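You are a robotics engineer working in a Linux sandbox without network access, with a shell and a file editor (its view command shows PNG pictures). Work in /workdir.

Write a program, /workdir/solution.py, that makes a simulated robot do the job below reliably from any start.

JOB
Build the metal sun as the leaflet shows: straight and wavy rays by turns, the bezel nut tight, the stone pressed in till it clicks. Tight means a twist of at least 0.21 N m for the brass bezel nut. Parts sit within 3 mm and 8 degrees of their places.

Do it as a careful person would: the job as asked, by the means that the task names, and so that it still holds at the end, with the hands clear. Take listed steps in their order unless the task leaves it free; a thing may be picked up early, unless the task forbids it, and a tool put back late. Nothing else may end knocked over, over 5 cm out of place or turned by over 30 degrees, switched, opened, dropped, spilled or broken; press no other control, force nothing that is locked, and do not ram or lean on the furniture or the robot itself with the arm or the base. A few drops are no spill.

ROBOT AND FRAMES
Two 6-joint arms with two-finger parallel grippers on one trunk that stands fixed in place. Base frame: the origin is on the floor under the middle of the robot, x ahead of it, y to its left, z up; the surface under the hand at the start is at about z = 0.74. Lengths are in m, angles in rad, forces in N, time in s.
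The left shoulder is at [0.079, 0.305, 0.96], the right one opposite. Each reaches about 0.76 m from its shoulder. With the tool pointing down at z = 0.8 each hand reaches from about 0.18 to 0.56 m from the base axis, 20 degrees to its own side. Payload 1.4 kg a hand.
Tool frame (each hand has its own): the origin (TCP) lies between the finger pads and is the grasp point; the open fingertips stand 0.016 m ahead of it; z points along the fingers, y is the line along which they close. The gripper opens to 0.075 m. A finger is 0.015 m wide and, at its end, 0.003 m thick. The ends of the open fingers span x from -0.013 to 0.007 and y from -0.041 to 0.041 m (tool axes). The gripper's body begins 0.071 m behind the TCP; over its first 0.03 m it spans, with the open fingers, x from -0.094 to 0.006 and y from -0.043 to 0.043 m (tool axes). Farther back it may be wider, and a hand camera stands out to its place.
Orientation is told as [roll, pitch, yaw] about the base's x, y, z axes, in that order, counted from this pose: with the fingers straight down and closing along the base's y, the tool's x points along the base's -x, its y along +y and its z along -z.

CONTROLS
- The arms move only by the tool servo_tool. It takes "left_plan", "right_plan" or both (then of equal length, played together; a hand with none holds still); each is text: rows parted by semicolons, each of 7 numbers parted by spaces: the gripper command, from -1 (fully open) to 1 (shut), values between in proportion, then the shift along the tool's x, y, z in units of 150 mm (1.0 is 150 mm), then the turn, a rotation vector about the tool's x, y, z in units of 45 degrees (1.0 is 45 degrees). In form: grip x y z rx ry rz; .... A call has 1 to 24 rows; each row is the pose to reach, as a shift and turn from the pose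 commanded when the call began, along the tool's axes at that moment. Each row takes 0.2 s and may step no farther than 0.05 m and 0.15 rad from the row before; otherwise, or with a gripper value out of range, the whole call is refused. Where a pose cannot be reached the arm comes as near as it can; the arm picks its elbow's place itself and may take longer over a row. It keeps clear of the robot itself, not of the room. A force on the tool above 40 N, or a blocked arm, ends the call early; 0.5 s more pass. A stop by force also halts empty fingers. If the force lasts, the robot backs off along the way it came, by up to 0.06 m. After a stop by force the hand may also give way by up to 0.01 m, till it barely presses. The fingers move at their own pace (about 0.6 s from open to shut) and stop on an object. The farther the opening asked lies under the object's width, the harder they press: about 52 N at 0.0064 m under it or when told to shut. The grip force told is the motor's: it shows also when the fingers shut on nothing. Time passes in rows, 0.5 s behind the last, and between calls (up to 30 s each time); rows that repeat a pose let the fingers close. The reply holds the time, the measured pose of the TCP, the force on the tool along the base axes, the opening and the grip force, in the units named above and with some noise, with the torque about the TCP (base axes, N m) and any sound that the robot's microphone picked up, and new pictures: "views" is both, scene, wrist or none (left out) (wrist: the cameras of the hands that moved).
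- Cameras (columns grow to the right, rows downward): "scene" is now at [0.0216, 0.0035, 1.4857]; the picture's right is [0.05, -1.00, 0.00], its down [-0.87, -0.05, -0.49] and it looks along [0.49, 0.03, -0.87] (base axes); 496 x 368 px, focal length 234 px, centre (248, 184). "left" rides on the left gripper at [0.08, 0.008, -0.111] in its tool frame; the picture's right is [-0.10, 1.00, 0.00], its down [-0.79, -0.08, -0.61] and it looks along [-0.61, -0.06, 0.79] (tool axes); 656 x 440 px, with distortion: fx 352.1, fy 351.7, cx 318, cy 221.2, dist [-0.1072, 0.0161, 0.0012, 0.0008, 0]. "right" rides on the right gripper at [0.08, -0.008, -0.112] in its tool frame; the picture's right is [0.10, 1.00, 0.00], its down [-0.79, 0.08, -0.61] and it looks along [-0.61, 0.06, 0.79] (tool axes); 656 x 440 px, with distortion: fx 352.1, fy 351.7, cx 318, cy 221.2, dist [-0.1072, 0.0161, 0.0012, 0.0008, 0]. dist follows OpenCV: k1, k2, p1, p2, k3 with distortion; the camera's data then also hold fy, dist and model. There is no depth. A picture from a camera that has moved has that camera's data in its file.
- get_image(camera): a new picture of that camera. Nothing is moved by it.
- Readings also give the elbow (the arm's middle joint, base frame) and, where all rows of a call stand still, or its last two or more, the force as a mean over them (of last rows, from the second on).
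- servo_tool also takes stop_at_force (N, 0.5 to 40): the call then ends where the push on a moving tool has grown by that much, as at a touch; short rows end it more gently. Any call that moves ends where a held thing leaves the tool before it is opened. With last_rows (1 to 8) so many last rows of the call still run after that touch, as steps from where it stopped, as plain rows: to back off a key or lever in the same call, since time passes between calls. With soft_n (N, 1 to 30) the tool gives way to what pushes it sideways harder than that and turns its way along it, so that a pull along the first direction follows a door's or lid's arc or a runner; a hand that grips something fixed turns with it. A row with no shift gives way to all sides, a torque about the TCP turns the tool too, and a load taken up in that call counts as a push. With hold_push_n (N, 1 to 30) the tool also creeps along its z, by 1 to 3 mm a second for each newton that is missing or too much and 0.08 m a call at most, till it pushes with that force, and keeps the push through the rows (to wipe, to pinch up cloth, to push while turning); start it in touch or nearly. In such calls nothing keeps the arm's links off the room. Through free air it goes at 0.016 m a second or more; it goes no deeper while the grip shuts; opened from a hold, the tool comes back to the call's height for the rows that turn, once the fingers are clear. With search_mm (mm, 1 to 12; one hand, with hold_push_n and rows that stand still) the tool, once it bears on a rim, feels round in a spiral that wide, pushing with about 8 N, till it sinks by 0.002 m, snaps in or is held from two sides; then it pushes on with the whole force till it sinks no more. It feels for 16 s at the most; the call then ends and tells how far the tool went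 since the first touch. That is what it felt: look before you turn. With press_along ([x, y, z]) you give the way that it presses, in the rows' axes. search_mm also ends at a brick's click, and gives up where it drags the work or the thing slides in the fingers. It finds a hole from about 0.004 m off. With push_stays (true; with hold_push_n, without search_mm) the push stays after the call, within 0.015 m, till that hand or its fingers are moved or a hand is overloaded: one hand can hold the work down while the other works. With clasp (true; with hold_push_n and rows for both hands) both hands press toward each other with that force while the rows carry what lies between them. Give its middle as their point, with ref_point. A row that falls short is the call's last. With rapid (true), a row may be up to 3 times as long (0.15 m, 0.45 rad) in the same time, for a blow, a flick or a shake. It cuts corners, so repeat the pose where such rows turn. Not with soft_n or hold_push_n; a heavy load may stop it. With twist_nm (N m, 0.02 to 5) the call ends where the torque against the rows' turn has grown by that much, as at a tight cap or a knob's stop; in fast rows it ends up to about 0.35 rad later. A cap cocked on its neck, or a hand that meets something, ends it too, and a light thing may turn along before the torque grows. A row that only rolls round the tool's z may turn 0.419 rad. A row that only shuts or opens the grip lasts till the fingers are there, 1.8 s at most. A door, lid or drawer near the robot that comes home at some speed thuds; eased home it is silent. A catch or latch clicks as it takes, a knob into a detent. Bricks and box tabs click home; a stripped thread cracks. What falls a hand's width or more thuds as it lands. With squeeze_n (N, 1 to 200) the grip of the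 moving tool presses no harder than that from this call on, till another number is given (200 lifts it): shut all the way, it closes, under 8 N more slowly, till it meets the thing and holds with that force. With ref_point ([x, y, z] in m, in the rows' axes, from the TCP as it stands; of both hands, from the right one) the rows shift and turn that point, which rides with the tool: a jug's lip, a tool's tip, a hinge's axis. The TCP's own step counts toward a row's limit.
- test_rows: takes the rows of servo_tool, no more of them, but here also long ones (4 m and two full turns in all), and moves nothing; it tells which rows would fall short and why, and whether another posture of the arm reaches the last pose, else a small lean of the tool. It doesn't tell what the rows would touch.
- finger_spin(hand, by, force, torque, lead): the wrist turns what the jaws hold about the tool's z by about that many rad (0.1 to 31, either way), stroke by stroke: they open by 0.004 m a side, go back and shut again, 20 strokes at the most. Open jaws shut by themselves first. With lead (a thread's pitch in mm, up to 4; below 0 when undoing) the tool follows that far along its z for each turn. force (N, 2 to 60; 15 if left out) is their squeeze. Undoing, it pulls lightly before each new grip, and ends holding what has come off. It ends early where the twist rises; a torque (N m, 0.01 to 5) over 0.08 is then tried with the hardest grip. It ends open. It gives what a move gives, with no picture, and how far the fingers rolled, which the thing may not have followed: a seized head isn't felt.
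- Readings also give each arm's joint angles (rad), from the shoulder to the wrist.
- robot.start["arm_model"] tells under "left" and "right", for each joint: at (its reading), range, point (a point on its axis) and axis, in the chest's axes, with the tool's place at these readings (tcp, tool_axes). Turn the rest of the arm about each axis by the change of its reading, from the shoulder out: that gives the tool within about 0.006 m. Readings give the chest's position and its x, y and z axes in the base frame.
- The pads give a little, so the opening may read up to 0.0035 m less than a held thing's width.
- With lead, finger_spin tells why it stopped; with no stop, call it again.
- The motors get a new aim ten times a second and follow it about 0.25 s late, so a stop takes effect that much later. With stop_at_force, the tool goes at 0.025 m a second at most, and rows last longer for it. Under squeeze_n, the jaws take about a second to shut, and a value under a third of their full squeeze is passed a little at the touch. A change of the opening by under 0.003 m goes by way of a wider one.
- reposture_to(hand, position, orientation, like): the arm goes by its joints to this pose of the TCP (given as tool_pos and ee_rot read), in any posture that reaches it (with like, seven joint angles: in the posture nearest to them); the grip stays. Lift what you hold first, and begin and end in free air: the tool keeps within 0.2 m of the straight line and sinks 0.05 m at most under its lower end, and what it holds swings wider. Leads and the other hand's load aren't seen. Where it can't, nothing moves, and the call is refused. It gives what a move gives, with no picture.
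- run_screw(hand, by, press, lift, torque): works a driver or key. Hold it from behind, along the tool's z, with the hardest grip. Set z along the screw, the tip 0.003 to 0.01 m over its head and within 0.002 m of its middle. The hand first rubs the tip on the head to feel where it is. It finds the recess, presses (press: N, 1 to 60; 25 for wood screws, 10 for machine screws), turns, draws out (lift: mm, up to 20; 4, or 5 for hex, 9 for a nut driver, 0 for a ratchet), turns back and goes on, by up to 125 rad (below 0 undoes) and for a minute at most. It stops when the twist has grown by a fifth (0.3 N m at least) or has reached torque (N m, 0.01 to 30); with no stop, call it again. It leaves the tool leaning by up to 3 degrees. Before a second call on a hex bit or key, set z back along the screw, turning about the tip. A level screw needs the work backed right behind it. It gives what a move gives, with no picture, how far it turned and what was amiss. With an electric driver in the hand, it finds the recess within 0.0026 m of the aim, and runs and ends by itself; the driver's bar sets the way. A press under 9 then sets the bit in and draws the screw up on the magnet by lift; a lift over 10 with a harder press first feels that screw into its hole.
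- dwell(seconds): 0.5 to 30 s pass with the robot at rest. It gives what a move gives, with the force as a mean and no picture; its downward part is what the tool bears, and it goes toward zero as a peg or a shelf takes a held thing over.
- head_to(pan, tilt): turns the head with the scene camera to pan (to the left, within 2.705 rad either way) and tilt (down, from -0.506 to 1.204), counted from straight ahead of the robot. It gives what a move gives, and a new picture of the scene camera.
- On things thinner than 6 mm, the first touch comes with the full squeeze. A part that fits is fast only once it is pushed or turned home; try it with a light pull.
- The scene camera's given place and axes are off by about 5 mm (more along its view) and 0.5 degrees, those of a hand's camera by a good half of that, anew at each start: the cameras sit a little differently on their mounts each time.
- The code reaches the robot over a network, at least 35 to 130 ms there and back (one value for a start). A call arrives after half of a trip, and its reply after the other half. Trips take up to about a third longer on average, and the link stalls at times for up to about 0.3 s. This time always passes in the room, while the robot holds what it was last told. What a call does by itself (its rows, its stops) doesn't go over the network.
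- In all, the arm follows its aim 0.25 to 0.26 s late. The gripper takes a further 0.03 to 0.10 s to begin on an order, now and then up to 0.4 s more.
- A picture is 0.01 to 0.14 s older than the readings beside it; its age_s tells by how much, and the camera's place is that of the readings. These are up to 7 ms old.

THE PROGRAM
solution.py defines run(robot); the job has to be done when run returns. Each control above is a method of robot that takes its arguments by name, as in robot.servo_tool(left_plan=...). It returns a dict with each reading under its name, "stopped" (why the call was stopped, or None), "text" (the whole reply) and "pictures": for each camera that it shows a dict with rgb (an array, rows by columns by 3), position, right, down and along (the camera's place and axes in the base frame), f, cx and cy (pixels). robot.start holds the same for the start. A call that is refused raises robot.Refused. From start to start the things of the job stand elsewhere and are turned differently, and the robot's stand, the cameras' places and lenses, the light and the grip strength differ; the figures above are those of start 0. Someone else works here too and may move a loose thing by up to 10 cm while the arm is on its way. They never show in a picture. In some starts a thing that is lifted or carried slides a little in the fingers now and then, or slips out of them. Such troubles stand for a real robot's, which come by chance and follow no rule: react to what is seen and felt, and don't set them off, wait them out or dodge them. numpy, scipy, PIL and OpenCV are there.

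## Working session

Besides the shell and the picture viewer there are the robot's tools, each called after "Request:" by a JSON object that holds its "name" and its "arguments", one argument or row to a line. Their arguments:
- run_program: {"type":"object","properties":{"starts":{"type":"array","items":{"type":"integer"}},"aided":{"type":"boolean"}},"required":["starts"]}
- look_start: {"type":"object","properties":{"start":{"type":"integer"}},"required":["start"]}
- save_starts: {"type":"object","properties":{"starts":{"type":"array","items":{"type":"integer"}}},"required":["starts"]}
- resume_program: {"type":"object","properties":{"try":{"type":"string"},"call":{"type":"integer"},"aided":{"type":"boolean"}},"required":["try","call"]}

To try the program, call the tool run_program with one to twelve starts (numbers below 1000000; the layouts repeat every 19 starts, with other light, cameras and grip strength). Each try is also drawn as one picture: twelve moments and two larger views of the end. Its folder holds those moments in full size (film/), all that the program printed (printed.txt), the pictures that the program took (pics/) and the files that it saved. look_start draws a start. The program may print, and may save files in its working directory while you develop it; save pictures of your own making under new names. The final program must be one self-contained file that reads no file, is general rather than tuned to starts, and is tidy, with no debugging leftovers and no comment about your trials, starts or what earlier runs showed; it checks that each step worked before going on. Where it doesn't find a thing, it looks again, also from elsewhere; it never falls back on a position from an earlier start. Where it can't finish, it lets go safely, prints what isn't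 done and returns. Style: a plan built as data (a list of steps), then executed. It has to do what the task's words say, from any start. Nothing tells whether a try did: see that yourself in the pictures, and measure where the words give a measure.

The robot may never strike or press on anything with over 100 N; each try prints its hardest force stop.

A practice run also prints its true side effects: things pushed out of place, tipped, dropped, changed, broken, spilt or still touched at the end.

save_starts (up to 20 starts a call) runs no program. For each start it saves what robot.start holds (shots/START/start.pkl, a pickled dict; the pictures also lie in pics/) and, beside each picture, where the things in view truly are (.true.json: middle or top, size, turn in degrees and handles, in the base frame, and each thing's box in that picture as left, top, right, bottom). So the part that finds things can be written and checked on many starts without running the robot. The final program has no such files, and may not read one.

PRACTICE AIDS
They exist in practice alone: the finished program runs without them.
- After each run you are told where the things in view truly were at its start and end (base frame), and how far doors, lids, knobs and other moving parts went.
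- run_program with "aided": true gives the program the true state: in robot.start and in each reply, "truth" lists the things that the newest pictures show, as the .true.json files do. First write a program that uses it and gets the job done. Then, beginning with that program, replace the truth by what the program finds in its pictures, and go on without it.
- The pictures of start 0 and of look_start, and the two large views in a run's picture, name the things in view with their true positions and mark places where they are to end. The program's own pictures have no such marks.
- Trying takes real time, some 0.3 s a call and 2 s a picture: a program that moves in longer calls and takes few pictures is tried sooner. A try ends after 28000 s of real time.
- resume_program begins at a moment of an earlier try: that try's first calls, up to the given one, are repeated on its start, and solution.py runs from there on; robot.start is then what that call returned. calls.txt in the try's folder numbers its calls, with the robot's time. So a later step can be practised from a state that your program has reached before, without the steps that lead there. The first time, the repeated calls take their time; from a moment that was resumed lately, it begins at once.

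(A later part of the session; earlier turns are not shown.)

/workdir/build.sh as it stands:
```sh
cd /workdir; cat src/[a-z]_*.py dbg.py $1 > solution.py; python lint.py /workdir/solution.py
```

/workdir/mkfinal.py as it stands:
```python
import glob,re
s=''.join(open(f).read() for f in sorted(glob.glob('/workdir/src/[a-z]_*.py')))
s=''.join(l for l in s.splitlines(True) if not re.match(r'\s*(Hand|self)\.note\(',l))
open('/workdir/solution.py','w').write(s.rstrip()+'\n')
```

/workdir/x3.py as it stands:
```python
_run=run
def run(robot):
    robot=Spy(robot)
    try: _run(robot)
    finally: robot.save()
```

Request:
{"name": "run_program", "arguments": {
  "starts": [100,101,102,103,104,105,106,107,108,109,110,111],
  "aided": false
}}

```text
start 100: the program ran to its end; ended at 1648 s after 842 calls; force stops 0; side effects: none; picture: runs/029_start100/film.png
truly, at the start (base frame, m): sun hub middle [0.591, 0.013, 0.754], turned -148.0 degrees; straight brass ray middle [0.419, 0.306, 0.745], turned 99.0 degrees; wavy copper ray middle [0.565, -0.117, 0.745], turned -105.0 degrees; straight brass ray middle [0.352, -0.128, 0.745], turned -109.0 degrees; wavy copper ray middle [0.406, 0.144, 0.745], turned 11.0 degrees; straight brass ray middle [0.539, 0.296, 0.745], turned 97.0 degrees; wavy copper ray middle [0.432, -0.036, 0.745], turned 18.0 degrees; straight brass ray middle [0.617, -0.181, 0.745], turned 83.0 degrees; wavy copper ray middle [0.646, 0.267, 0.745], turned 178.0 degrees; straight brass ray middle [0.449, 0.043, 0.745], turned -20.0 degrees; wavy copper ray middle [0.423, -0.135, 0.745], turned -85.0 degrees; copper face plate middle [0.493, 0.493, 0.747], turned 2.0 degrees; brass bezel nut middle [0.611, -0.292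, 0.748], turned -17.0 degrees; turquoise centre stone middle [0.488, -0.186, 0.748], turned 118.0 degrees
truly, at the end (base frame, m): sun hub middle [0.421, -0.314, 0.754], turned -130.0 degrees; straight brass ray middle [0.462, -0.377, 0.745], turned -55.0 degrees; wavy copper ray middle [0.354, -0.333, 0.745], turned -164.0 degrees; straight brass ray middle [0.351, -0.287, 0.745], turned 160.0 degrees; wavy copper ray middle [0.487, -0.338, 0.745], turned -20.0 degrees; straight brass ray middle [0.495, -0.295, 0.745], turned 16.0 degrees; wavy copper ray middle [0.419, -0.384, 0.745], turned -91.0 degrees; straight brass ray middle [0.426, -0.238, 0.745], turned 87.0 degrees; wavy copper ray middle [0.465, -0.258, 0.745], turned 51.0 degrees; straight brass ray middle [0.374, -0.373, 0.745], turned -127.0 degrees; wavy copper ray middle [0.382, -0.255, 0.745], turned 123.0 degrees; copper face plate middle [0.422, -0.314, 0.755], turned -177.0 degrees; brass bezel nut middle [0.421, -0.314, 0.769], turned -63.0 degrees; turquoise centre stone middle [0.421, -0.314, 0.781], turned 112.0 degrees
truly, parts that move: teal mailer lid flap turns from 90 (shut) to 0 (open) degrees: -0 at the start, -0 to -0 on the way, -0 at the end
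Trouble (put a straight ray into pocket 9): the straight ray isn't where it should be.
Trouble (put the face plate on): the face plate has slipped out of the fingers.
The sun is built: the nut is tightened with 0.36 N m, and the stone has clicked.

start 101: the program ran to its end; ended at 1765 s after 877 calls; force stops 0; side effects: none; picture: runs/029_start101/film.png
truly, at the start (base frame, m): sun hub middle [0.448, 0.051, 0.754], turned 13.0 degrees; straight brass ray middle [0.327, 0.045, 0.745], turned 9.0 degrees; wavy copper ray middle [0.573, -0.062, 0.745], turned -80.0 degrees; straight brass ray middle [0.404, -0.104, 0.745], turned 90.0 degrees; wavy copper ray middle [0.406, 0.302, 0.745], turned 79.0 degrees; straight brass ray middle [0.53, 0.243, 0.745], turned 163.0 degrees; wavy copper ray middle [0.311, -0.096, 0.745], turned -141.0 degrees; straight brass ray middle [0.59, -0.163, 0.745], turned 69.0 degrees; wavy copper ray middle [0.549, 0.341, 0.745], turned 75.0 degrees; straight brass ray middle [0.332, 0.15, 0.745], turned 53.0 degrees; wavy copper ray middle [0.449, -0.167, 0.745], turned -89.0 degrees; copper face plate middle [0.442, 0.434, 0.747], turned 95.0 degrees; brass bezel nut middle [0.429, -0.264, 0.748], turned -74.0 degrees; turquoise centre stone middle [0.431, -0.377, 0.748], turned 148.0 degrees; polish tin middle [0.42, 0.725, 0.748], turned -98.0 degrees
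truly, at the end (base frame, m): sun hub middle [0.48, 0.116, 0.754], turned 4.0 degrees; straight brass ray middle [0.464, 0.043, 0.745], turned -101.0 degrees; wavy copper ray middle [0.551, 0.123, 0.745], turned 6.0 degrees; straight brass ray middle [0.545, 0.077, 0.745], turned -30.0 degrees; wavy copper ray middle [0.419, 0.15, 0.745], turned 151.0 degrees; straight brass ray middle [0.405, 0.109, 0.745], turned -173.0 degrees; wavy copper ray middle [0.509, 0.052, 0.745], turned -65.0 degrees; straight brass ray middle [0.538, 0.166, 0.745], turned 41.0 degrees; wavy copper ray middle [0.428, 0.069, 0.745], turned -137.0 degrees; straight brass ray middle [0.45, 0.185, 0.745], turned 114.0 degrees; wavy copper ray middle [0.495, 0.185, 0.745], turned 77.0 degrees; copper face plate middle [0.48, 0.115, 0.755], turned 48.0 degrees; brass bezel nut middle [0.48, 0.116, 0.769], turned -73.0 degrees; turquoise centre stone middle [0.48, 0.116, 0.781], turned 48.0 degrees; polish tin middle [0.42, 0.725, 0.748], turned -98.0 degrees
truly, parts that move: teal mailer lid flap turns from 90 (shut) to 0 (open) degrees: -0 at the start, -0 to -0 on the way, -0 at the end
Trouble (put a straight ray into pocket 9): the straight ray has slipped out of the fingers.
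The sun is built: the nut is tightened with 0.34 N m, and the stone has clicked.

start 102: the program ran to its end; ended at 1778 s after 889 calls; force stops 0; side effects: none; picture: runs/029_start102/film.png
truly, at the start (base frame, m): sun hub middle [0.547, 0.078, 0.754], turned 77.0 degrees; straight brass ray middle [0.417, 0.173, 0.745], turned -79.0 degrees; wavy copper ray middle [0.634, -0.165, 0.745], turned 132.0 degrees; straight brass ray middle [0.536, -0.036, 0.745], turned 24.0 degrees; wavy copper ray middle [0.428, 0.277, 0.745], turned -30.0 degrees; straight brass ray middle [0.504, 0.183, 0.745], turned -1.0 degrees; wavy copper ray middle [0.42, -0.037, 0.745], turned -158.0 degrees; straight brass ray middle [0.655, -0.092, 0.745], turned -165.0 degrees; wavy copper ray middle [0.685, 0.255, 0.745], turned 30.0 degrees; straight brass ray middle [0.564, 0.294, 0.745], turned -99.0 degrees; wavy copper ray middle [0.525, -0.15, 0.745], turned -74.0 degrees; copper face plate middle [0.494, 0.42, 0.747], turned -109.0 degrees; brass bezel nut middle [0.447, -0.144, 0.748], turned -84.0 degrees
truly, at the end (base frame, m): sun hub middle [0.488, -0.31, 0.754], turned 68.0 degrees; straight brass ray middle [0.425, -0.35, 0.745], turned -146.0 degrees; wavy copper ray middle [0.464, -0.375, 0.745], turned -110.0 degrees; straight brass ray middle [0.517, -0.239, 0.745], turned 69.0 degrees; wavy copper ray middle [0.543, -0.353, 0.745], turned -38.0 degrees; straight brass ray middle [0.507, -0.382, 0.745], turned -74.0 degrees; wavy copper ray middle [0.418, -0.307, 0.745], turned 178.0 degrees; straight brass ray middle [0.429, -0.261, 0.745], turned 141.0 degrees; wavy copper ray middle [0.547, -0.271, 0.745], turned 33.0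 degrees; straight brass ray middle [0.563, -0.314, 0.745], turned -2.0 degrees; wavy copper ray middle [0.47, -0.241, 0.745], turned 105.0 degrees; copper face plate middle [0.489, -0.31, 0.755], turned -24.0 degrees; brass bezel nut middle [0.488, -0.31, 0.769], turned 174.0 degrees; turquoise centre stone middle [0.488, -0.31, 0.781], turned 75.0 degrees
Trouble (put a wavy ray into pocket 6): the hub has been moved.
The sun is built: the nut is tightened with 0.32 N m, and the stone has clicked.

start 103: the program ran to its end; ended at 1753 s after 881 calls; force stops 0; side effects: none; picture: runs/029_start103/film.png
truly, at the start (base frame, m): sun hub middle [0.419, 0.101, 0.754], turned -171.0 degrees; straight brass ray middle [0.377, 0.363, 0.745], turned -16.0 degrees; wavy copper ray middle [0.61, -0.097, 0.745], turned -72.0 degrees; straight brass ray middle [0.427, -0.032, 0.745], turned 89.0 degrees; wavy copper ray middle [0.427, 0.261, 0.745], turned -66.0 degrees; straight brass ray middle [0.532, 0.37, 0.745], turned 87.0 degrees; wavy copper ray middle [0.313, -0.133, 0.745], turned -112.0 degrees; straight brass ray middle [0.585, 0.034, 0.745], turned -33.0 degrees; wavy copper ray middle [0.56, 0.212, 0.745], turned -151.0 degrees; straight brass ray middle [0.472, 0.409, 0.745], turned -83.0 degrees; wavy copper ray middle [0.514, 0.051, 0.745], turned -88.0 degrees; copper face plate middle [0.724, 0.453, 0.747], turned -142.0 degrees; brass bezel nut middle [0.384, -0.118, 0.748], turned -2.0 degrees; turquoise centre stone middle [0.439, -0.287, 0.748], turned -143.0 degrees
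truly, at the end (base frame, m): sun hub middle [0.438, 0.215, 0.754], turned -146.0 degrees; straight brass ray middle [0.501, 0.258, 0.745], turned 35.0 degrees; wavy copper ray middle [0.509, 0.214, 0.745], turned 0.0 degrees; straight brass ray middle [0.414, 0.144, 0.745], turned -108.0 degrees; wavy copper ray middle [0.461, 0.283, 0.745], turned 71.0 degrees; straight brass ray middle [0.363, 0.216, 0.745], turned -180.0 degrees; wavy copper ray middle [0.46, 0.148, 0.745], turned -72.0 degrees; straight brass ray middle [0.498, 0.169, 0.745], turned -36.0 degrees; wavy copper ray middle [0.382, 0.256, 0.745], turned 144.0 degrees; straight brass ray middle [0.416, 0.288, 0.745], turned 107.0 degrees; wavy copper ray middle [0.381, 0.174, 0.745], turned -144.0 degrees; copper face plate middle [0.439, 0.215, 0.755], turned 50.0 degrees; brass bezel nut middle [0.438, 0.215, 0.769], turned -4.0 degrees; turquoise centre stone middle [0.438, 0.215, 0.781], turned -106.0 degrees
truly, parts that move: teal mailer lid flap turns from 90 (shut) to 0 (open) degrees: -0 at the start, -0 to -0 on the way, -0 at the end
Trouble (set the hub where it can be worked on): the straight ray has been moved.
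The sun is built: the nut is tightened with 0.28 N m, and the stone has clicked.

start 104: the program ran to its end; ended at 262 s after 114 calls; force stops 0; side effects: none; picture: runs/029_start104/film.png
truly, at the start (base frame, m): sun hub middle [0.564, -0.085, 0.754], turned 171.0 degrees; straight brass ray middle [0.418, 0.264, 0.745], turned 50.0 degrees; wavy copper ray middle [0.555, -0.222, 0.745], turned 103.0 degrees; straight brass ray middle [0.471, -0.033, 0.745], turned 93.0 degrees; wavy copper ray middle [0.341, 0.062, 0.745], turned 73.0 degrees; straight brass ray middle [0.612, 0.207, 0.745], turned -124.0 degrees; wavy copper ray middle [0.442, -0.149, 0.745], turned -2.0 degrees; straight brass ray middle [0.669, -0.074, 0.745], turned -63.0 degrees; wavy copper ray middle [0.519, 0.118, 0.745], turned -52.0 degrees; straight brass ray middle [0.4, -0.023, 0.745], turned 106.0 degrees; wavy copper ray middle [0.498, -0.23, 0.745], turned -90.0 degrees; copper face plate middle [0.604, 0.415, 0.747], turned 134.0 degrees; brass bezel nut middle [0.374, -0.209, 0.748], turned -133.0 degrees; polish tin middle [0.47, 0.675, 0.748], turned -98.0 degrees
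truly, at the end (base frame, m): sun hub middle [0.564, -0.085, 0.754], turned 171.0 degrees; straight brass ray middle [0.418, 0.264, 0.745], turned 50.0 degrees; wavy copper ray middle [0.555, -0.222, 0.745], turned 103.0 degrees; straight brass ray middle [0.471, -0.033, 0.745], turned 93.0 degrees; wavy copper ray middle [0.341, 0.062, 0.745], turned 73.0 degrees; straight brass ray middle [0.612, 0.207, 0.745], turned -124.0 degrees; wavy copper ray middle [0.442, -0.149, 0.745], turned -2.0 degrees; straight brass ray middle [0.7, -0.151, 0.745], turned -64.0 degrees; wavy copper ray middle [0.519, 0.118, 0.745], turned -52.0 degrees; straight brass ray middle [0.4, -0.023, 0.745], turned 106.0 degrees; wavy copper ray middle [0.498, -0.23, 0.745], turned -90.0 degrees; copper face plate middle [0.604, 0.415, 0.747], turned 134.0 degrees; brass bezel nut middle [0.374, -0.209, 0.748], turned -133.0 degrees; turquoise centre stone middle [0.529, -0.366, 0.748], turned -56.0 degrees; polish tin middle [0.47, 0.675, 0.748], turned -98.0 degrees
Trouble (set the hub where it can be worked on): the straight ray lies out of reach.
Trouble (set the hub where it can be worked on): the straight ray lies out of reach.
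Trouble (set the hub where it can be worked on): the straight ray lies out of reach.
Trouble (set the hub where it can be worked on): the straight ray lies out of reach.
Trouble (set the hub where it can be worked on): the straight ray lies out of reach.
Trouble (set the hub where it can be worked on): the straight ray lies out of reach.
Trouble (set the hub where it can be worked on): the straight ray lies out of reach.
Trouble (set the hub where it can be worked on): the straight ray lies out of reach.
Trouble (set the hub where it can be worked on): the straight ray lies out of reach.
Trouble (set the hub where it can be worked on): the straight ray lies out of reach.
Trouble (set the hub where it can be worked on): the straight ray lies out of reach.
Trouble (set the hub where it can be worked on): the straight ray lies out of reach.
Trouble (set the hub where it can be worked on): the straight ray lies out of reach.
Trouble (set the hub where it can be worked on): the straight ray lies out of reach.
Trouble (set the hub where it can be worked on): the straight ray lies out of reach.
Trouble (set the hub where it can be worked on): the straight ray lies out of reach.
Trouble (set the hub where it can be worked on): the straight ray lies out of reach.
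Trouble (set the hub where it can be worked on): the straight ray lies out of reach.
Trouble (set the hub where it can be worked on): the straight ray lies out of reach.
Trouble (set the hub where it can be worked on): the straight ray lies out of reach.
Not done: set the hub where it can be worked on; put a straight ray into pocket 1; put a straight ray into pocket 3; put a straight ray into pocket 5; put a straight ray into pocket 7; put a straight ray into pocket 9; put a wavy ray into pocket 2; put a wavy ray into pocket 4; put a wavy ray into pocket 6; put a wavy ray into pocket 8; put a wavy ray into pocket 10; put the face plate on; start the bezel nut on the stud; screw the bezel nut tight; set the stone on the bezel; press the stone in till it clicks; look the finished sun over.

start 105: the program ran to its end; ended at 2196 s after 1064 calls; force stops 0; side effects: none; picture: runs/029_start105/film.png
truly, at the start (base frame, m): sun hub middle [0.597, 0.027, 0.754], turned 102.0 degrees; straight brass ray middle [0.362, 0.295, 0.745], turned 52.0 degrees; wavy copper ray middle [0.587, -0.155, 0.745], turned -75.0 degrees; straight brass ray middle [0.432, -0.201, 0.745], turned -97.0 degrees; wavy copper ray middle [0.486, 0.117, 0.745], turned 22.0 degrees; straight brass ray middle [0.611, 0.242, 0.745], turned 57.0 degrees; wavy copper ray middle [0.347, -0.065, 0.745], turned 138.0 degrees; straight brass ray middle [0.606, -0.268, 0.745], turned 138.0 degrees; wavy copper ray middle [0.609, 0.148, 0.745], turned 140.0 degrees; straight brass ray middle [0.463, 0.278, 0.745], turned -1.0 degrees; wavy copper ray middle [0.513, -0.117, 0.745], turned -70.0 degrees; copper face plate middle [0.59, 0.469, 0.747], turned 53.0 degrees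; brass bezel nut middle [0.491, -0.326, 0.748], turned 50.0 degrees; turquoise centre stone middle [0.494, -0.237, 0.748], turned -89.0 degrees; polish tin middle [0.47, 0.725, 0.748], turned -98.0 degrees
truly, at the end (base frame, m): sun hub middle [0.413, -0.376, 0.754], turned 4.0 degrees; straight brass ray middle [0.488, -0.37, 0.745], turned 5.0 degrees; wavy copper ray middle [0.397, -0.444, 0.745], turned -102.0 degrees; straight brass ray middle [0.431, -0.302, 0.745], turned 77.0 degrees; wavy copper ray middle [0.473, -0.412, 0.745], turned -30.0 degrees; straight brass ray middle [0.356, -0.425, 0.745], turned -138.0 degrees; wavy copper ray middle [0.385, -0.311, 0.745], turned 113.0 degrees; straight brass ray middle [0.348, -0.336, 0.745], turned 150.0 degrees; wavy copper ray middle [0.466, -0.329, 0.745], turned 41.0 degrees; straight brass ray middle [0.442, -0.445, 0.745], turned -66.0 degrees; wavy copper ray middle [0.343, -0.382, 0.745], turned -174.0 degrees; copper face plate middle [0.413, -0.376, 0.755], turned 92.0 degrees; brass bezel nut middle [0.413, -0.376, 0.769], turned -26.0 degrees; turquoise centre stone middle [0.413, -0.376, 0.781], turned 94.0 degrees
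truly, parts that move: teal mailer lid flap turns from 90 (shut) to 0 (open) degrees: -0 at the start, -0 to -0 on the way, -0 at the end
Trouble (set the hub where it can be worked on): not found lying ready: straight ray.
Trouble (set the hub where it can be worked on): the straight ray lies out of reach.
Trouble (put a wavy ray into pocket 4): the wavy ray has slipped out of the fingers.
Trouble (put a wavy ray into pocket 8): the wavy ray has slipped out of the fingers.
The sun is built: the nut is tightened with 0.36 N m, and the stone has clicked.

start 106: the program ran to its end; ended at 1805 s after 884 calls; force stops 0; side effects: none; picture: runs/029_start106/film.png
truly, at the start (base frame, m): sun hub middle [0.436, -0.035, 0.754], turned -37.0 degrees; straight brass ray middle [0.283, 0.008, 0.745], turned -6.0 degrees; wavy copper ray middle [0.426, -0.325, 0.745], turned -179.0 degrees; straight brass ray middle [0.275, -0.279, 0.745], turned 13.0 degrees; wavy copper ray middle [0.418, 0.235, 0.745], turned 81.0 degrees; straight brass ray middle [0.399, 0.092, 0.745], turned -7.0 degrees; wavy copper ray middle [0.303, -0.149, 0.745], turned 41.0 degrees; straight brass ray middle [0.546, -0.3, 0.745], turned 93.0 degrees; wavy copper ray middle [0.531, 0.231, 0.745], turned 84.0 degrees; straight brass ray middle [0.313, 0.097, 0.745], turned 82.0 degrees; wavy copper ray middle [0.475, -0.177, 0.745], turned 73.0 degrees; copper face plate middle [0.341, 0.393, 0.747], turned 139.0 degrees; brass bezel nut middle [0.294, -0.364, 0.748], turned -173.0 degrees; turquoise centre stone middle [0.409, -0.268, 0.748], turned -74.0 degrees; polish tin middle [0.37, 0.675, 0.748], turned -98.0 degrees
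truly, at the end (base frame, m): sun hub middle [0.337, -0.135, 0.754], turned -5.0 degrees; straight brass ray middle [0.261, -0.129, 0.745], turned 176.0 degrees; wavy copper ray middle [0.278, -0.173, 0.745], turned -147.0 degrees; straight brass ray middle [0.308, -0.204, 0.745], turned -111.0 degrees; wavy copper ray middle [0.354, -0.203, 0.745], turned -75.0 degrees; straight brass ray middle [0.394, -0.183, 0.745], turned -39.0 degrees; wavy copper ray middle [0.282, -0.09, 0.745], turned 140.0 degrees; straight brass ray middle [0.319, -0.061, 0.745], turned 104.0 degrees; wavy copper ray middle [0.406, -0.139, 0.745], turned -3.0 degrees; straight brass ray middle [0.402, -0.096, 0.745], turned 31.0 degrees; wavy copper ray middle [0.363, -0.069, 0.745], turned 68.0 degrees; copper face plate middle [0.337, -0.134, 0.755], turned -136.0 degrees; brass bezel nut middle [0.337, -0.135, 0.769], turned 137.0 degrees; turquoise centre stone middle [0.337, -0.135, 0.781], turned 102.0 degrees; polish tin middle [0.37, 0.675, 0.748], turned -98.0 degrees
truly, parts that move: teal mailer lid flap turns from 90 (shut) to 0 (open) degrees: -0 at the start, -0 to -0 on the way, -0 at the end
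Trouble (set the hub where it can be worked on): the hub has slipped out of the fingers.
Trouble (put a wavy ray into pocket 8): the wavy ray has slipped out of the fingers.
Trouble (put a wavy ray into pocket 8): the wavy ray has slipped out of the fingers.
The sun is built: the nut is tightened with 0.36 N m, and the stone has clicked.

start 107: the program ran to its end; ended at 1705 s after 807 calls; force stops 0; side effects: none; picture: runs/029_start107/film.png
truly, at the start (base frame, m): sun hub middle [0.592, 0.14, 0.754], turned -70.0 degrees; straight brass ray middle [0.405, 0.345, 0.745], turned -30.0 degrees; wavy copper ray middle [0.654, -0.035, 0.745], turned -76.0 degrees; straight brass ray middle [0.479, 0.015, 0.745], turned -6.0 degrees; wavy copper ray middle [0.467, 0.158, 0.745], turned 142.0 degrees; straight brass ray middle [0.564, 0.278, 0.745], turned -138.0 degrees; wavy copper ray middle [0.383, -0.133, 0.745], turned -64.0 degrees; straight brass ray middle [0.637, -0.154, 0.745], turned -157.0 degrees; wavy copper ray middle [0.644, 0.363, 0.745], turned -75.0 degrees; straight brass ray middle [0.537, 0.376, 0.745], turned 104.0 degrees; wavy copper ray middle [0.391, -0.006, 0.745], turned -76.0 degrees; copper face plate middle [0.459, 0.585, 0.747], turned -96.0 degrees; brass bezel nut middle [0.364, -0.228, 0.748], turned -113.0 degrees; turquoise centre stone middle [0.572, -0.297, 0.748], turned -165.0 degrees
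truly, at the end (base frame, m): sun hub middle [0.429, 0.158, 0.754], turned -43.0 degrees; straight brass ray middle [0.398, 0.09, 0.745], turned -113.0 degrees; wavy copper ray middle [0.459, 0.223, 0.745], turned 65.0 degrees; straight brass ray middle [0.485, 0.108, 0.745], turned -41.0 degrees; wavy copper ray middle [0.377, 0.205, 0.745], turned 139.0 degrees; straight brass ray middle [0.355, 0.166, 0.745], turned 175.0 degrees; wavy copper ray middle [0.444, 0.09, 0.745], turned -77.0 degrees; straight brass ray middle [0.496, 0.195, 0.745], turned 30.0 degrees; wavy copper ray middle [0.5, 0.151, 0.745], turned -6.0 degrees; straight brass ray middle [0.415, 0.233, 0.745], turned 101.0 degrees; wavy copper ray middle [0.369, 0.123, 0.745], turned -149.0 degrees; copper face plate middle [0.43, 0.158, 0.755], turned 38.0 degrees; brass bezel nut middle [0.429, 0.158, 0.769], turned 24.0 degrees; turquoise centre stone middle [0.429, 0.158, 0.781], turned 81.0 degrees
truly, parts that move: teal mailer lid flap turns from 90 (shut) to 0 (open) degrees: -0 at the start, -0 to -0 on the way, -0 at the end
The sun is built: the nut is tightened with 0.35 N m, and the stone has clicked.

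start 108: the program ran to its end; ended at 2186 s after 1062 calls; force stops 0; side effects: none; picture: runs/029_start108/film.png
truly, at the start (base frame, m): sun hub middle [0.621, -0.13, 0.754], turned -89.0 degrees; straight brass ray middle [0.47, -0.061, 0.745], turned -30.0 degrees; wavy copper ray middle [0.593, -0.256, 0.745], turned -90.0 degrees; straight brass ray middle [0.508, -0.155, 0.745], turned 103.0 degrees; wavy copper ray middle [0.521, 0.175, 0.745], turned -68.0 degrees; straight brass ray middle [0.598, 0.172, 0.745], turned 74.0 degrees; wavy copper ray middle [0.364, -0.19, 0.745], turned 19.0 degrees; straight brass ray middle [0.707, -0.237, 0.745], turned -73.0 degrees; wavy copper ray middle [0.591, 0.026, 0.745], turned -59.0 degrees; straight brass ray middle [0.478, 0.04, 0.745], turned 20.0 degrees; wavy copper ray middle [0.531, -0.307, 0.745], turned -119.0 degrees; copper face plate middle [0.406, 0.176, 0.747], turned -101.0 degrees; brass bezel nut middle [0.457, -0.402, 0.748], turned 39.0 degrees; polish tin middle [0.52, 0.625, 0.748], turned -98.0 degrees
truly, at the end (base frame, m): sun hub middle [0.486, -0.357, 0.754], turned -81.0 degrees; straight brass ray middle [0.52, -0.289, 0.745], turned 64.0 degrees; wavy copper ray middle [0.457, -0.42, 0.745], turned -115.0 degrees; straight brass ray middle [0.432, -0.304, 0.745], turned 136.0 degrees; wavy copper ray middle [0.548, -0.323, 0.745], turned 29.0 degrees; straight brass ray middle [0.562, -0.368, 0.745], turned -8.0 degrees; wavy copper ray middle [0.473, -0.287, 0.745], turned 100.0 degrees; straight brass ray middle [0.42, -0.392, 0.745], turned -152.0 degrees; wavy copper ray middle [0.538, -0.406, 0.745], turned -43.0 degrees; straight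 brass ray middle [0.499, -0.431, 0.745], turned -79.0 degrees; wavy copper ray middle [0.417, -0.348, 0.745], turned 172.0 degrees; copper face plate middle [0.487, -0.357, 0.755], turned 160.0 degrees; brass bezel nut middle [0.486, -0.357, 0.769], turned 166.0 degrees; turquoise centre stone middle [0.486, -0.357, 0.781], turned 163.0 degrees; polish tin middle [0.52, 0.625, 0.748], turned -98.0 degrees
Trouble (put a straight ray into pocket 1): the straight ray has slipped out of the fingers.
Trouble (put a straight ray into pocket 1): the right arm was stopped in row 1 (right hand): the held thing left the tool; the commanded pose is now the measured one.
Trouble (put a straight ray into pocket 9): the straight ray has slipped out of the fingers.
Trouble (put the face plate on): the face plate has slipped out of the fingers.
The sun is built: the nut is tightened with 0.36 N m, and the stone has clicked.

start 109: the program ran to its end; ended at 1843 s after 900 calls; force stops 0; side effects: none; picture: runs/029_start109/film.png
truly, at the start (base frame, m): sun hub middle [0.551, 0.164, 0.754], turned -120.0 degrees; straight brass ray middle [0.436, 0.437, 0.745], turned 16.0 degrees; wavy copper ray middle [0.644, -0.068, 0.745], turned -105.0 degrees; straight brass ray middle [0.431, -0.026, 0.745], turned 161.0 degrees; wavy copper ray middle [0.441, 0.344, 0.745], turned 115.0 degrees; straight brass ray middle [0.646, 0.43, 0.745], turned -121.0 degrees; wavy copper ray middle [0.424, 0.113, 0.745], turned -138.0 degrees; straight brass ray middle [0.632, 0.038, 0.745], turned 105.0 degrees; wavy copper ray middle [0.688, 0.207, 0.745], turned 92.0 degrees; straight brass ray middle [0.556, 0.332, 0.745], turned 47.0 degrees; wavy copper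 ray middle [0.456, 0.039, 0.745], turned -165.0 degrees; copper face plate middle [0.532, 0.577, 0.747], turned 60.0 degrees; brass bezel nut middle [0.423, -0.206, 0.748], turned -135.0 degrees; turquoise centre stone middle [0.692, -0.191, 0.748], turned -125.0 degrees
truly, at the end (base frame, m): sun hub middle [0.5, 0.295, 0.754], turned 67.0 degrees; straight brass ray middle [0.518, 0.222, 0.745], turned -75.0 degrees; wavy copper ray middle [0.475, 0.229, 0.745], turned -111.0 degrees; straight brass ray middle [0.442, 0.343, 0.745], turned 141.0 degrees; wavy copper ray middle [0.56, 0.333, 0.745], turned 32.0 degrees; straight brass ray middle [0.529, 0.365, 0.745], turned 68.0 degrees; wavy copper ray middle [0.482, 0.363, 0.745], turned 104.0 degrees; straight brass ray middle [0.436, 0.255, 0.745], turned -147.0 degrees; wavy copper ray middle [0.554, 0.25, 0.745], turned -39.0 degrees; straight brass ray middle [0.576, 0.289, 0.745], turned -4.0 degrees; wavy copper ray middle [0.43, 0.299, 0.745], turned 176.0 degrees; copper face plate middle [0.5, 0.295, 0.755], turned 78.0 degrees; brass bezel nut middle [0.5, 0.295, 0.769], turned -124.0 degrees; turquoise centre stone middle [0.5, 0.295, 0.781], turned -59.0 degrees
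truly, parts that move: teal mailer lid flap turns from 90 (shut) to 0 (open) degrees: -0 at the start, -0 to -0 on the way, -0 at the end
The sun is built: the nut is tightened with 0.34 N m, and the stone has clicked.

start 110: the program ran to its end; ended at 1518 s after 774 calls; force stops 0; side effects: none; picture: runs/029_start110/film.png
truly, at the start (base frame, m): sun hub middle [0.369, 0.044, 0.754], turned 100.0 degrees; straight brass ray middle [0.303, 0.175, 0.745], turned 88.0 degrees; wavy copper ray middle [0.467, -0.196, 0.745], turned -152.0 degrees; straight brass ray middle [0.401, -0.082, 0.745], turned -88.0 degrees; wavy copper ray middle [0.398, 0.245, 0.745], turned 75.0 degrees; straight brass ray middle [0.491, 0.162, 0.745], turned 15.0 degrees; wavy copper ray middle [0.322, -0.096, 0.745], turned -99.0 degrees; straight brass ray middle [0.576, -0.123, 0.745], turned -84.0 degrees; wavy copper ray middle [0.581, 0.071, 0.745], turned 150.0 degrees; straight brass ray middle [0.468, 0.261, 0.745], turned -114.0 degrees; wavy copper ray middle [0.499, -0.033, 0.745], turned 125.0 degrees; copper face plate middle [0.605, 0.281, 0.747], turned 133.0 degrees; brass bezel nut middle [0.347, -0.302, 0.748], turned -24.0 degrees; turquoise centre stone middle [0.426, -0.347, 0.748], turned -59.0 degrees; leaflet middle [0.776, -0.098, 0.873], turned -103.0 degrees
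truly, at the end (base frame, m): sun hub middle [0.377, 0.381, 0.754], turned -4.0 degrees; straight brass ray middle [0.318, 0.43, 0.745], turned 141.0 degrees; wavy copper ray middle [0.432, 0.338, 0.745], turned -38.0 degrees; straight brass ray middle [0.314, 0.34, 0.745], turned -146.0 degrees; wavy copper ray middle [0.436, 0.42, 0.745], turned 33.0 degrees; straight brass ray middle [0.452, 0.377, 0.745], turned -2.0 degrees; wavy copper ray middle [0.358, 0.45, 0.745], turned 105.0 degrees; straight brass ray middle [0.396, 0.309, 0.745], turned -74.0 degrees; wavy copper ray middle [0.307, 0.384, 0.745], turned 178.0 degrees; straight brass ray middle [0.405, 0.452, 0.745], turned 69.0 degrees; wavy copper ray middle [0.353, 0.316, 0.745], turned -110.0 degrees; copper face plate middle [0.377, 0.381, 0.755], turned -160.0 degrees; brass bezel nut middle [0.377, 0.381, 0.769], turned 19.0 degrees; turquoise centre stone middle [0.377, 0.381, 0.781], turned -150.0 degrees; polish tin middle [0.42, 0.675, 0.748], turned -98.0 degrees
truly, parts that move: teal mailer lid flap turns from 90 (shut) to 0 (open) degrees: -0 at the start, -0 to -0 on the way, -0 at the end; teal mailer right lid wing turns from 90 (shut) to 0 (open) degrees: 0 at the start, 0 to 0 on the way, 0 at the end
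The sun is built: the nut is tightened with 0.35 N m, and the stone has clicked.

start 111: the program ran to its end; ended at 1694 s after 831 calls; force stops 1, the hardest at 40 N; side effects: none; picture: runs/029_start111/film.png
truly, at the start (base frame, m): sun hub middle [0.525, 0.133, 0.754], turned 24.0 degrees; straight brass ray middle [0.305, 0.363, 0.745], turned 62.0 degrees; wavy copper ray middle [0.508, 0.016, 0.745], turned -109.0 degrees; straight brass ray middle [0.343, -0.106, 0.745], turned -88.0 degrees; wavy copper ray middle [0.342, 0.241, 0.745], turned -13.0 degrees; straight brass ray middle [0.475, 0.277, 0.745], turned 112.0 degrees; wavy copper ray middle [0.307, 0.02, 0.745], turned 80.0 degrees; straight brass ray middle [0.529, -0.241, 0.745], turned 30.0 degrees; wavy copper ray middle [0.562, 0.313, 0.745], turned -136.0 degrees; straight brass ray middle [0.381, 0.349, 0.745], turned 60.0 degrees; wavy copper ray middle [0.457, -0.107, 0.745], turned -66.0 degrees; copper face plate middle [0.353, 0.49, 0.747], turned -15.0 degrees; brass bezel nut middle [0.386, -0.379, 0.748], turned 9.0 degrees; turquoise centre stone middle [0.345, -0.209, 0.748], turned -79.0 degrees; polish tin middle [0.37, 0.775, 0.748], turned -98.0 degrees
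truly, at the end (base frame, m): sun hub middle [0.387, 0.103, 0.754], turned 177.0 degrees; straight brass ray middle [0.463, 0.1, 0.745], turned -1.0 degrees; wavy copper ray middle [0.367, 0.17, 0.745], turned 107.0 degrees; straight brass ray middle [0.413, 0.174, 0.745], turned 71.0 degrees; wavy copper ray middle [0.443, 0.059, 0.745], turned -38.0 degrees; straight brass ray middle [0.328, 0.149, 0.745], turned 143.0 degrees; wavy copper ray middle [0.445, 0.143, 0.745], turned 34.0 degrees; straight brass ray middle [0.325, 0.061, 0.745], turned -145.0 degrees; wavy copper ray middle [0.317, 0.104, 0.745], turned 179.0 degrees; straight brass ray middle [0.407, 0.029, 0.745], turned -74.0 degrees; wavy copper ray middle [0.363, 0.036, 0.745], turned -109.0 degrees; copper face plate middle [0.387, 0.102, 0.755], turned 126.0 degrees; brass bezel nut middle [0.387, 0.103, 0.769], turned 165.0 degrees; turquoise centre stone middle [0.387, 0.103, 0.781], turned 153.0 degrees
truly, parts that move: teal mailer lid flap turns from 90 (shut) to 0 (open) degrees: -0 at the start, -0 to -0 on the way, -0 at the end
Trouble (set the hub where it can be worked on): the right arm was stopped in row 1 (right hand): the force on the tool passed its limit at 40 N (the readings are from after the stop); the commanded pose is now the measured one.
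Trouble (put a straight ray into pocket 9): the straight ray has slipped out of the fingers.
The sun is built: the nut is tightened with 0.35 N m, and the stone has clicked.
```

```bash
cd /workdir
ls runs/029_start104 runs/029_start104/pics | head -80 | tr '\n' ' '; echo; cut -c1-140 runs/029_start104/calls.txt | sed -n '1,12p;60,75p'; grep -n -i "stop\|force" runs/029_start111/calls.txt | cut -c1-200 | head
```

```text
runs/029_start104: calls.txt film film.png pics printed.txt solution.py  runs/029_start104/pics: 000_left.json 000_left.png 000_right.json 000_right.png 000_scene.json 000_scene.png 006_scene.json 006_scene.png 010_right.json 010_right.png 014_right.json 014_right.png 018_right.json 018_right.png 022_right.json 022_right.png 026_right.json 026_right.png 030_right.json 030_right.png 033_right.json 033_right.png 037_right.json 037_right.png 041_right.json 041_right.png 048_left.json 048_left.png 052_left.json 052_left.png 056_left.json 056_left.png 060_left.json 060_left.png 064_left.json 064_left.png 071_right.json 071_right.png 079_right.json 079_right.png 083_scene.json 083_scene.png 084_scene.json 084_scene.png 085_scene.json 085_scene.png 086_scene.json 086_scene.png 087_scene.json 087_scene.png 088_scene.json 088_scene.png 089_scene.json 089_scene.png 090_scene.json 090_scene.png 091_scene.json 091_scene.png 094_right.json 094_right.png 098_right.json 098_right.png 102_scene.json 102_scene.png 105_right.json 105_right.png 108_right.json 108_right.png 112_scene.json 112_scene.png 113_scene.json 
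1 2.8 s servo_tool
2 3.6 s reposture_to
3 6.4 s servo_tool
4 7.2 s reposture_to
5 8.4 s head_to
6 13.8 s servo_tool
7 14.9 s dwell
8 14.9 s get_image
9 20.9 s servo_tool
10 21.9 s dwell
11 22.0 s get_image
12 26.6 s servo_tool
60 135.9 s dwell
61 136.0 s get_image
62 142.4 s servo_tool
63 143.2 s reposture_to
64 144.2 s head_to
65 146.1 s head_to
66 148.1 s head_to
67 150.0 s head_to
68 151.8 s head_to
69 153.7 s head_to
70 155.7 s head_to
71 157.7 s head_to
72 159.6 s head_to
73 165.0 s servo_tool
74 166.1 s dwell
75 166.2 s get_image
```

View /workdir/runs/029_start104/film.png

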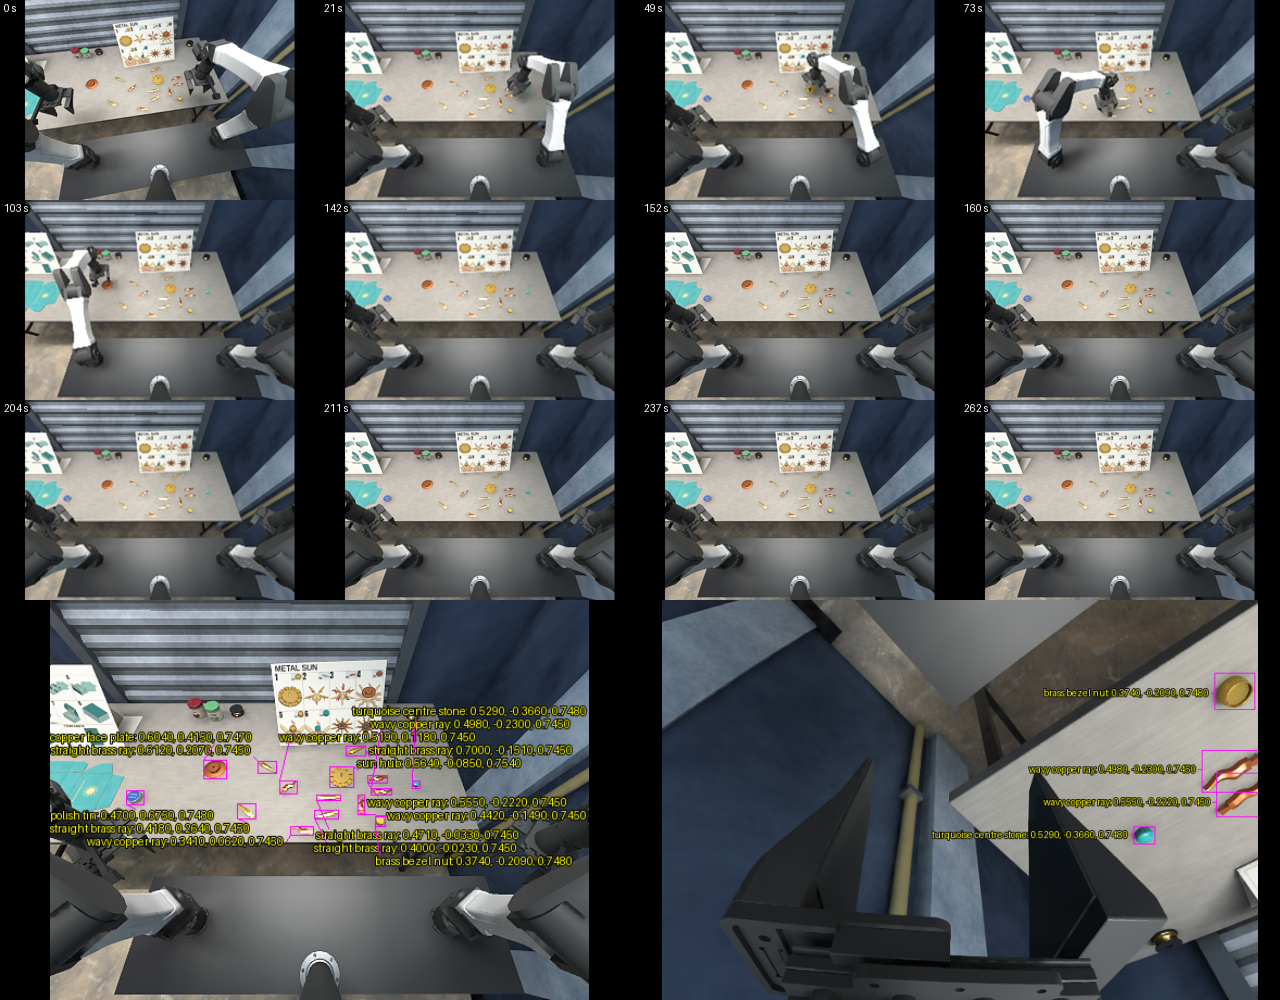

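```bash
cd /workdir && sh build.sh x3.py; cat lib.py; cat tc.py pv.py
```

```text
import pickle,glob,time,numpy as np
np.set_printoptions(suppress=True,linewidth=200,precision=3)
for _f in sorted(glob.glob('/workdir/src/[a-z]_*.py')): exec(compile(open(_f).read(),_f,'exec'))
def save(ims,fn,cols=4):
    h=max(i.shape[0] for i in ims); w=max(i.shape[1] for i in ims)
    W=np.zeros((h*((len(ims)+cols-1)//cols),w*cols,3),np.uint8)
    for k,i in enumerate(ims):
        if i.ndim==2: i=np.dstack([i]*3)
        W[(k//cols)*h:(k//cols)*h+i.shape[0],(k%cols)*w:(k%cols)*w+i.shape[1]]=np.clip(i,0,255)
    cv2.imwrite(fn,W[...,::-1])
def draw(p,items,s=2,pad=15,crop=True,size=None):
    U=[p.project(carry(M,sh.points[sh.edges_seen(inv(M)[:3,3])])) for sh,M in items]; uv=np.concatenate(U)
    x0,y0=np.maximum(uv.min(0)-pad,0).astype(int); x1,y1=np.minimum(uv.max(0)+pad,p.rgb.shape[1::-1]).astype(int)
    if not crop or x1<=x0 or y1<=y0: x0=y0=0; y1,x1=p.rgb.shape[:2]
    if size: s=size/max(x1-x0,y1-y0)
    im=cv2.resize(p.rgb[y0:y1,x0:x1],None,fx=s,fy=s,interpolation=cv2.INTER_CUBIC)
    for u,col in zip(U,[(255,0,255),(0,255,255),(0,255,0),(0,0,255)]*9):
        for a,b in (u[p.shows(u)]-[x0,y0]+.5)*s-.5: cv2.circle(im,(int(round(a)),int(round(b))),0,col,-1)
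    return im
KIND={'sun hub':'hub','straight brass ray':'straight','wavy copper ray':'wavy','copper face plate':'plate','brass bezel nut':'nut','turquoise centre stone':'stone'}
def true_pose(t):
    k=KIND[t['name']]; off={'straight':(.0282,0),'wavy':(.0232,.0015)}.get(k,(0,0))
    return on_table(t['centre'][:2],t['yaw']*DEG,t['foot_top_z'][0]-.74)@shift(-off[0],-off[1])
def read_tool(r,h): return pose(r[h+'_tool_pos'],Rotation.from_euler('xyz',r[h+'_ee_rot']).as_matrix()@DOWN)
def mmdeg(v): return np.r_[v[:3]*1e3,v[3:]/DEG].round(1)
def replay_pic(run,i,L=None):
    """Picture of call i with a nominal camera, the last reply, and the side"""
    L=L or pickle.load(open(f'runs/{run}/log.pkl','rb')); side,data=list(L[i][2]['pictures'].items())[0]
    r=next(l[2] for l in L[i::-1] if 'left_tool_pos' in l[2]); p=Picture(data)
    if side!='scene': p.hide(jaws(r[side+'_gripper_width']),inv(Hand.MOUNTS[side]))
    return p,r,side
def sightings(what,runs='*'):
    for f in sorted(glob.glob(f'v/set_018_start{runs}.pkl')):
        S=[e for e in pickle.load(open(f,'rb')) if e['what'] in what]; L=pickle.load(open(f"runs/{f[6:-4]}/log.pkl","rb"))
        for e in S:
            e['data']=L[e['call']][2]['pictures'][e['side']]; e['truth']=L[e['call']][2]['truth']; yield e
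def pic_of(e):
    p=Picture(e['data']); p.camera=e['camera']; p.hide(jaws(e['width']),inv(e['mount'])); return p
def sun_of(e): return Shape.joined([(SHAPES['hub'],np.eye(4))]+[(SHAPES[k],m) for k,m in e['built']])
def commands(L):
    """per servo call: (index, side, arm, aims of rows (joint angles), q before, q after, reply, kwargs)"""
    arms={s:Arm(L[0][2]['arm_model'][s],L[0][2]['chest position']) for s in SIDES}
    Q={s:np.array(L[0][2][s+'_joint angles'])[Arm.JOINTS] for s in SIDES}; A={s:arms[s].forward(Q[s]) for s in SIDES}
    for i,(n,k,r) in enumerate(L):
        for s in SIDES:
            if n=='reposture_to' and k['hand']==s: A[s]=arms[s].forward(np.array(k['like'])[Arm.JOINTS])
            if s+'_plan' in k:
                T=np.array([A[s]@as_pose(np.array(x.split(),float)[1:]*([.15]*3+[np.pi/4]*3)) for x in k[s+'_plan'].split(';')])
                q=np.array(r[s+'_joint angles'])[Arm.JOINTS]; yield i,s,arms[s],arms[s].inverse(T)[0],Q[s],q,r,k
                Q[s]=q; A[s]=arms[s].forward(q) if r['stopped'] else T[-1]
def light(run):
    """the log without pictures (cached)"""
    import os
    f=f'runs/{run}/light.pkl'
    if not os.path.exists(f):
        L=pickle.load(open(f'runs/{run}/log.pkl','rb')); pickle.dump([(n,k,{a:b for a,b in r.items() if a!='pictures'}) for n,k,r in L],open(f,'wb'))
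    return pickle.load(open(f,'rb'))
def shop_at(run,call,L=None):
    """a Workshop (current code) restored from the last snapshot at or before a call, and the log"""
    L=L or pickle.load(open(f'runs/{run}/log.pkl','rb')); S=pickle.load(open(f'runs/{run}/states.pkl','rb')); k=max(c for c in S if c<=call)
    src=open('/workdir/dbg.py').read(); ns=dict(globals()); exec(src[src.index('def snapshot'):src.index('def truths')],ns)
    class R: start=L[0][2]
    Hand.note=staticmethod(lambda *a:print('   ',*a) if LOUD[0] else None)
    shop=Workshop(R); ns['restore'](shop,S[k][1]); return shop,L
LOUD=[True]
def look_of(shop,L,call):
    side,data=list(L[call][2]['pictures'].items())[0]; h=next(h for h in shop.hands if h.side==side)
    h.take(next(l[2] for l in L[call::-1] if 'left_tool_pos' in l[2])); p=Picture(data); p.camera=h.tool@h.mount; p.hide(jaws(h.width),inv(h.mount)); return h,p
import sys
from lib import *
# tc.py RUN a b [name] : readings and truths over calls
L=pickle.load(open(f'runs/{sys.argv[1]}/log.pkl','rb')); name=sys.argv[4] if len(sys.argv)>4 else None; rows=len(sys.argv)>5
arms={s:Arm(L[0][2]['arm_model'][s],L[0][2]['chest position']) for s in SIDES}; last=L[0][2]
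for i in range(int(sys.argv[2]),int(sys.argv[3])+1):
    n,k,r=L[i]; side=next((s for s in SIDES if s+'_plan' in k),None); txt=''
    if side:
        txt='%s rows %d pos %s q %s F %s w %.4f %s'%(side[0],k[side+'_plan'].count(';')+1,r[side+'_tool_pos'],np.array(r[side+'_joint angles'])[Arm.JOINTS].round(2),r[side+'_force'],r[side+'_gripper_width'],(r['stopped'] or '')[:60])
    print(i,n,txt,[(t['centre'],t['yaw'],t['tilt']) for t in r.get('truth',[]) if KIND.get(t['name'])==name] if name and 'pictures' in r and r['pictures'] else '')
    if side and rows:
        A=read_tool(next(l[2] for l in L[i-1::-1] if 'left_tool_pos' in l[2]),side)
        print('     ',' '.join(str(((A@as_pose(np.array(x.split(),float)[1:]*([.15]*3+[np.pi/4]*3)))[:3,3]*1e3).round().astype(int)).replace(' ',',').replace(',,',',') for x in k[side+'_plan'].split(';')))
import sys
from lib import *
# pv.py scale cols RUN:callno ...
sc=float(sys.argv[1]); cols=int(sys.argv[2]); ims=[]; cache={}
for a in sys.argv[3:]:
    if ':' in a: run,a=a.split(':')
    if run not in cache: cache[run]=pickle.load(open(sorted(glob.glob(f'runs/{run.replace("_","_start")}'))[-1]+'/log.pkl','rb'))
    L=cache[run]
    im=cv2.resize(list(L[int(a)][2]['pictures'].values())[0]['rgb'],None,fx=sc,fy=sc,interpolation=cv2.INTER_AREA if sc<1 else cv2.INTER_CUBIC); cv2.putText(im,run+':'+a,(3,14),0,.5,(255,0,255),1); ims.append(im)
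save(ims,'v/a.png',cols)
```

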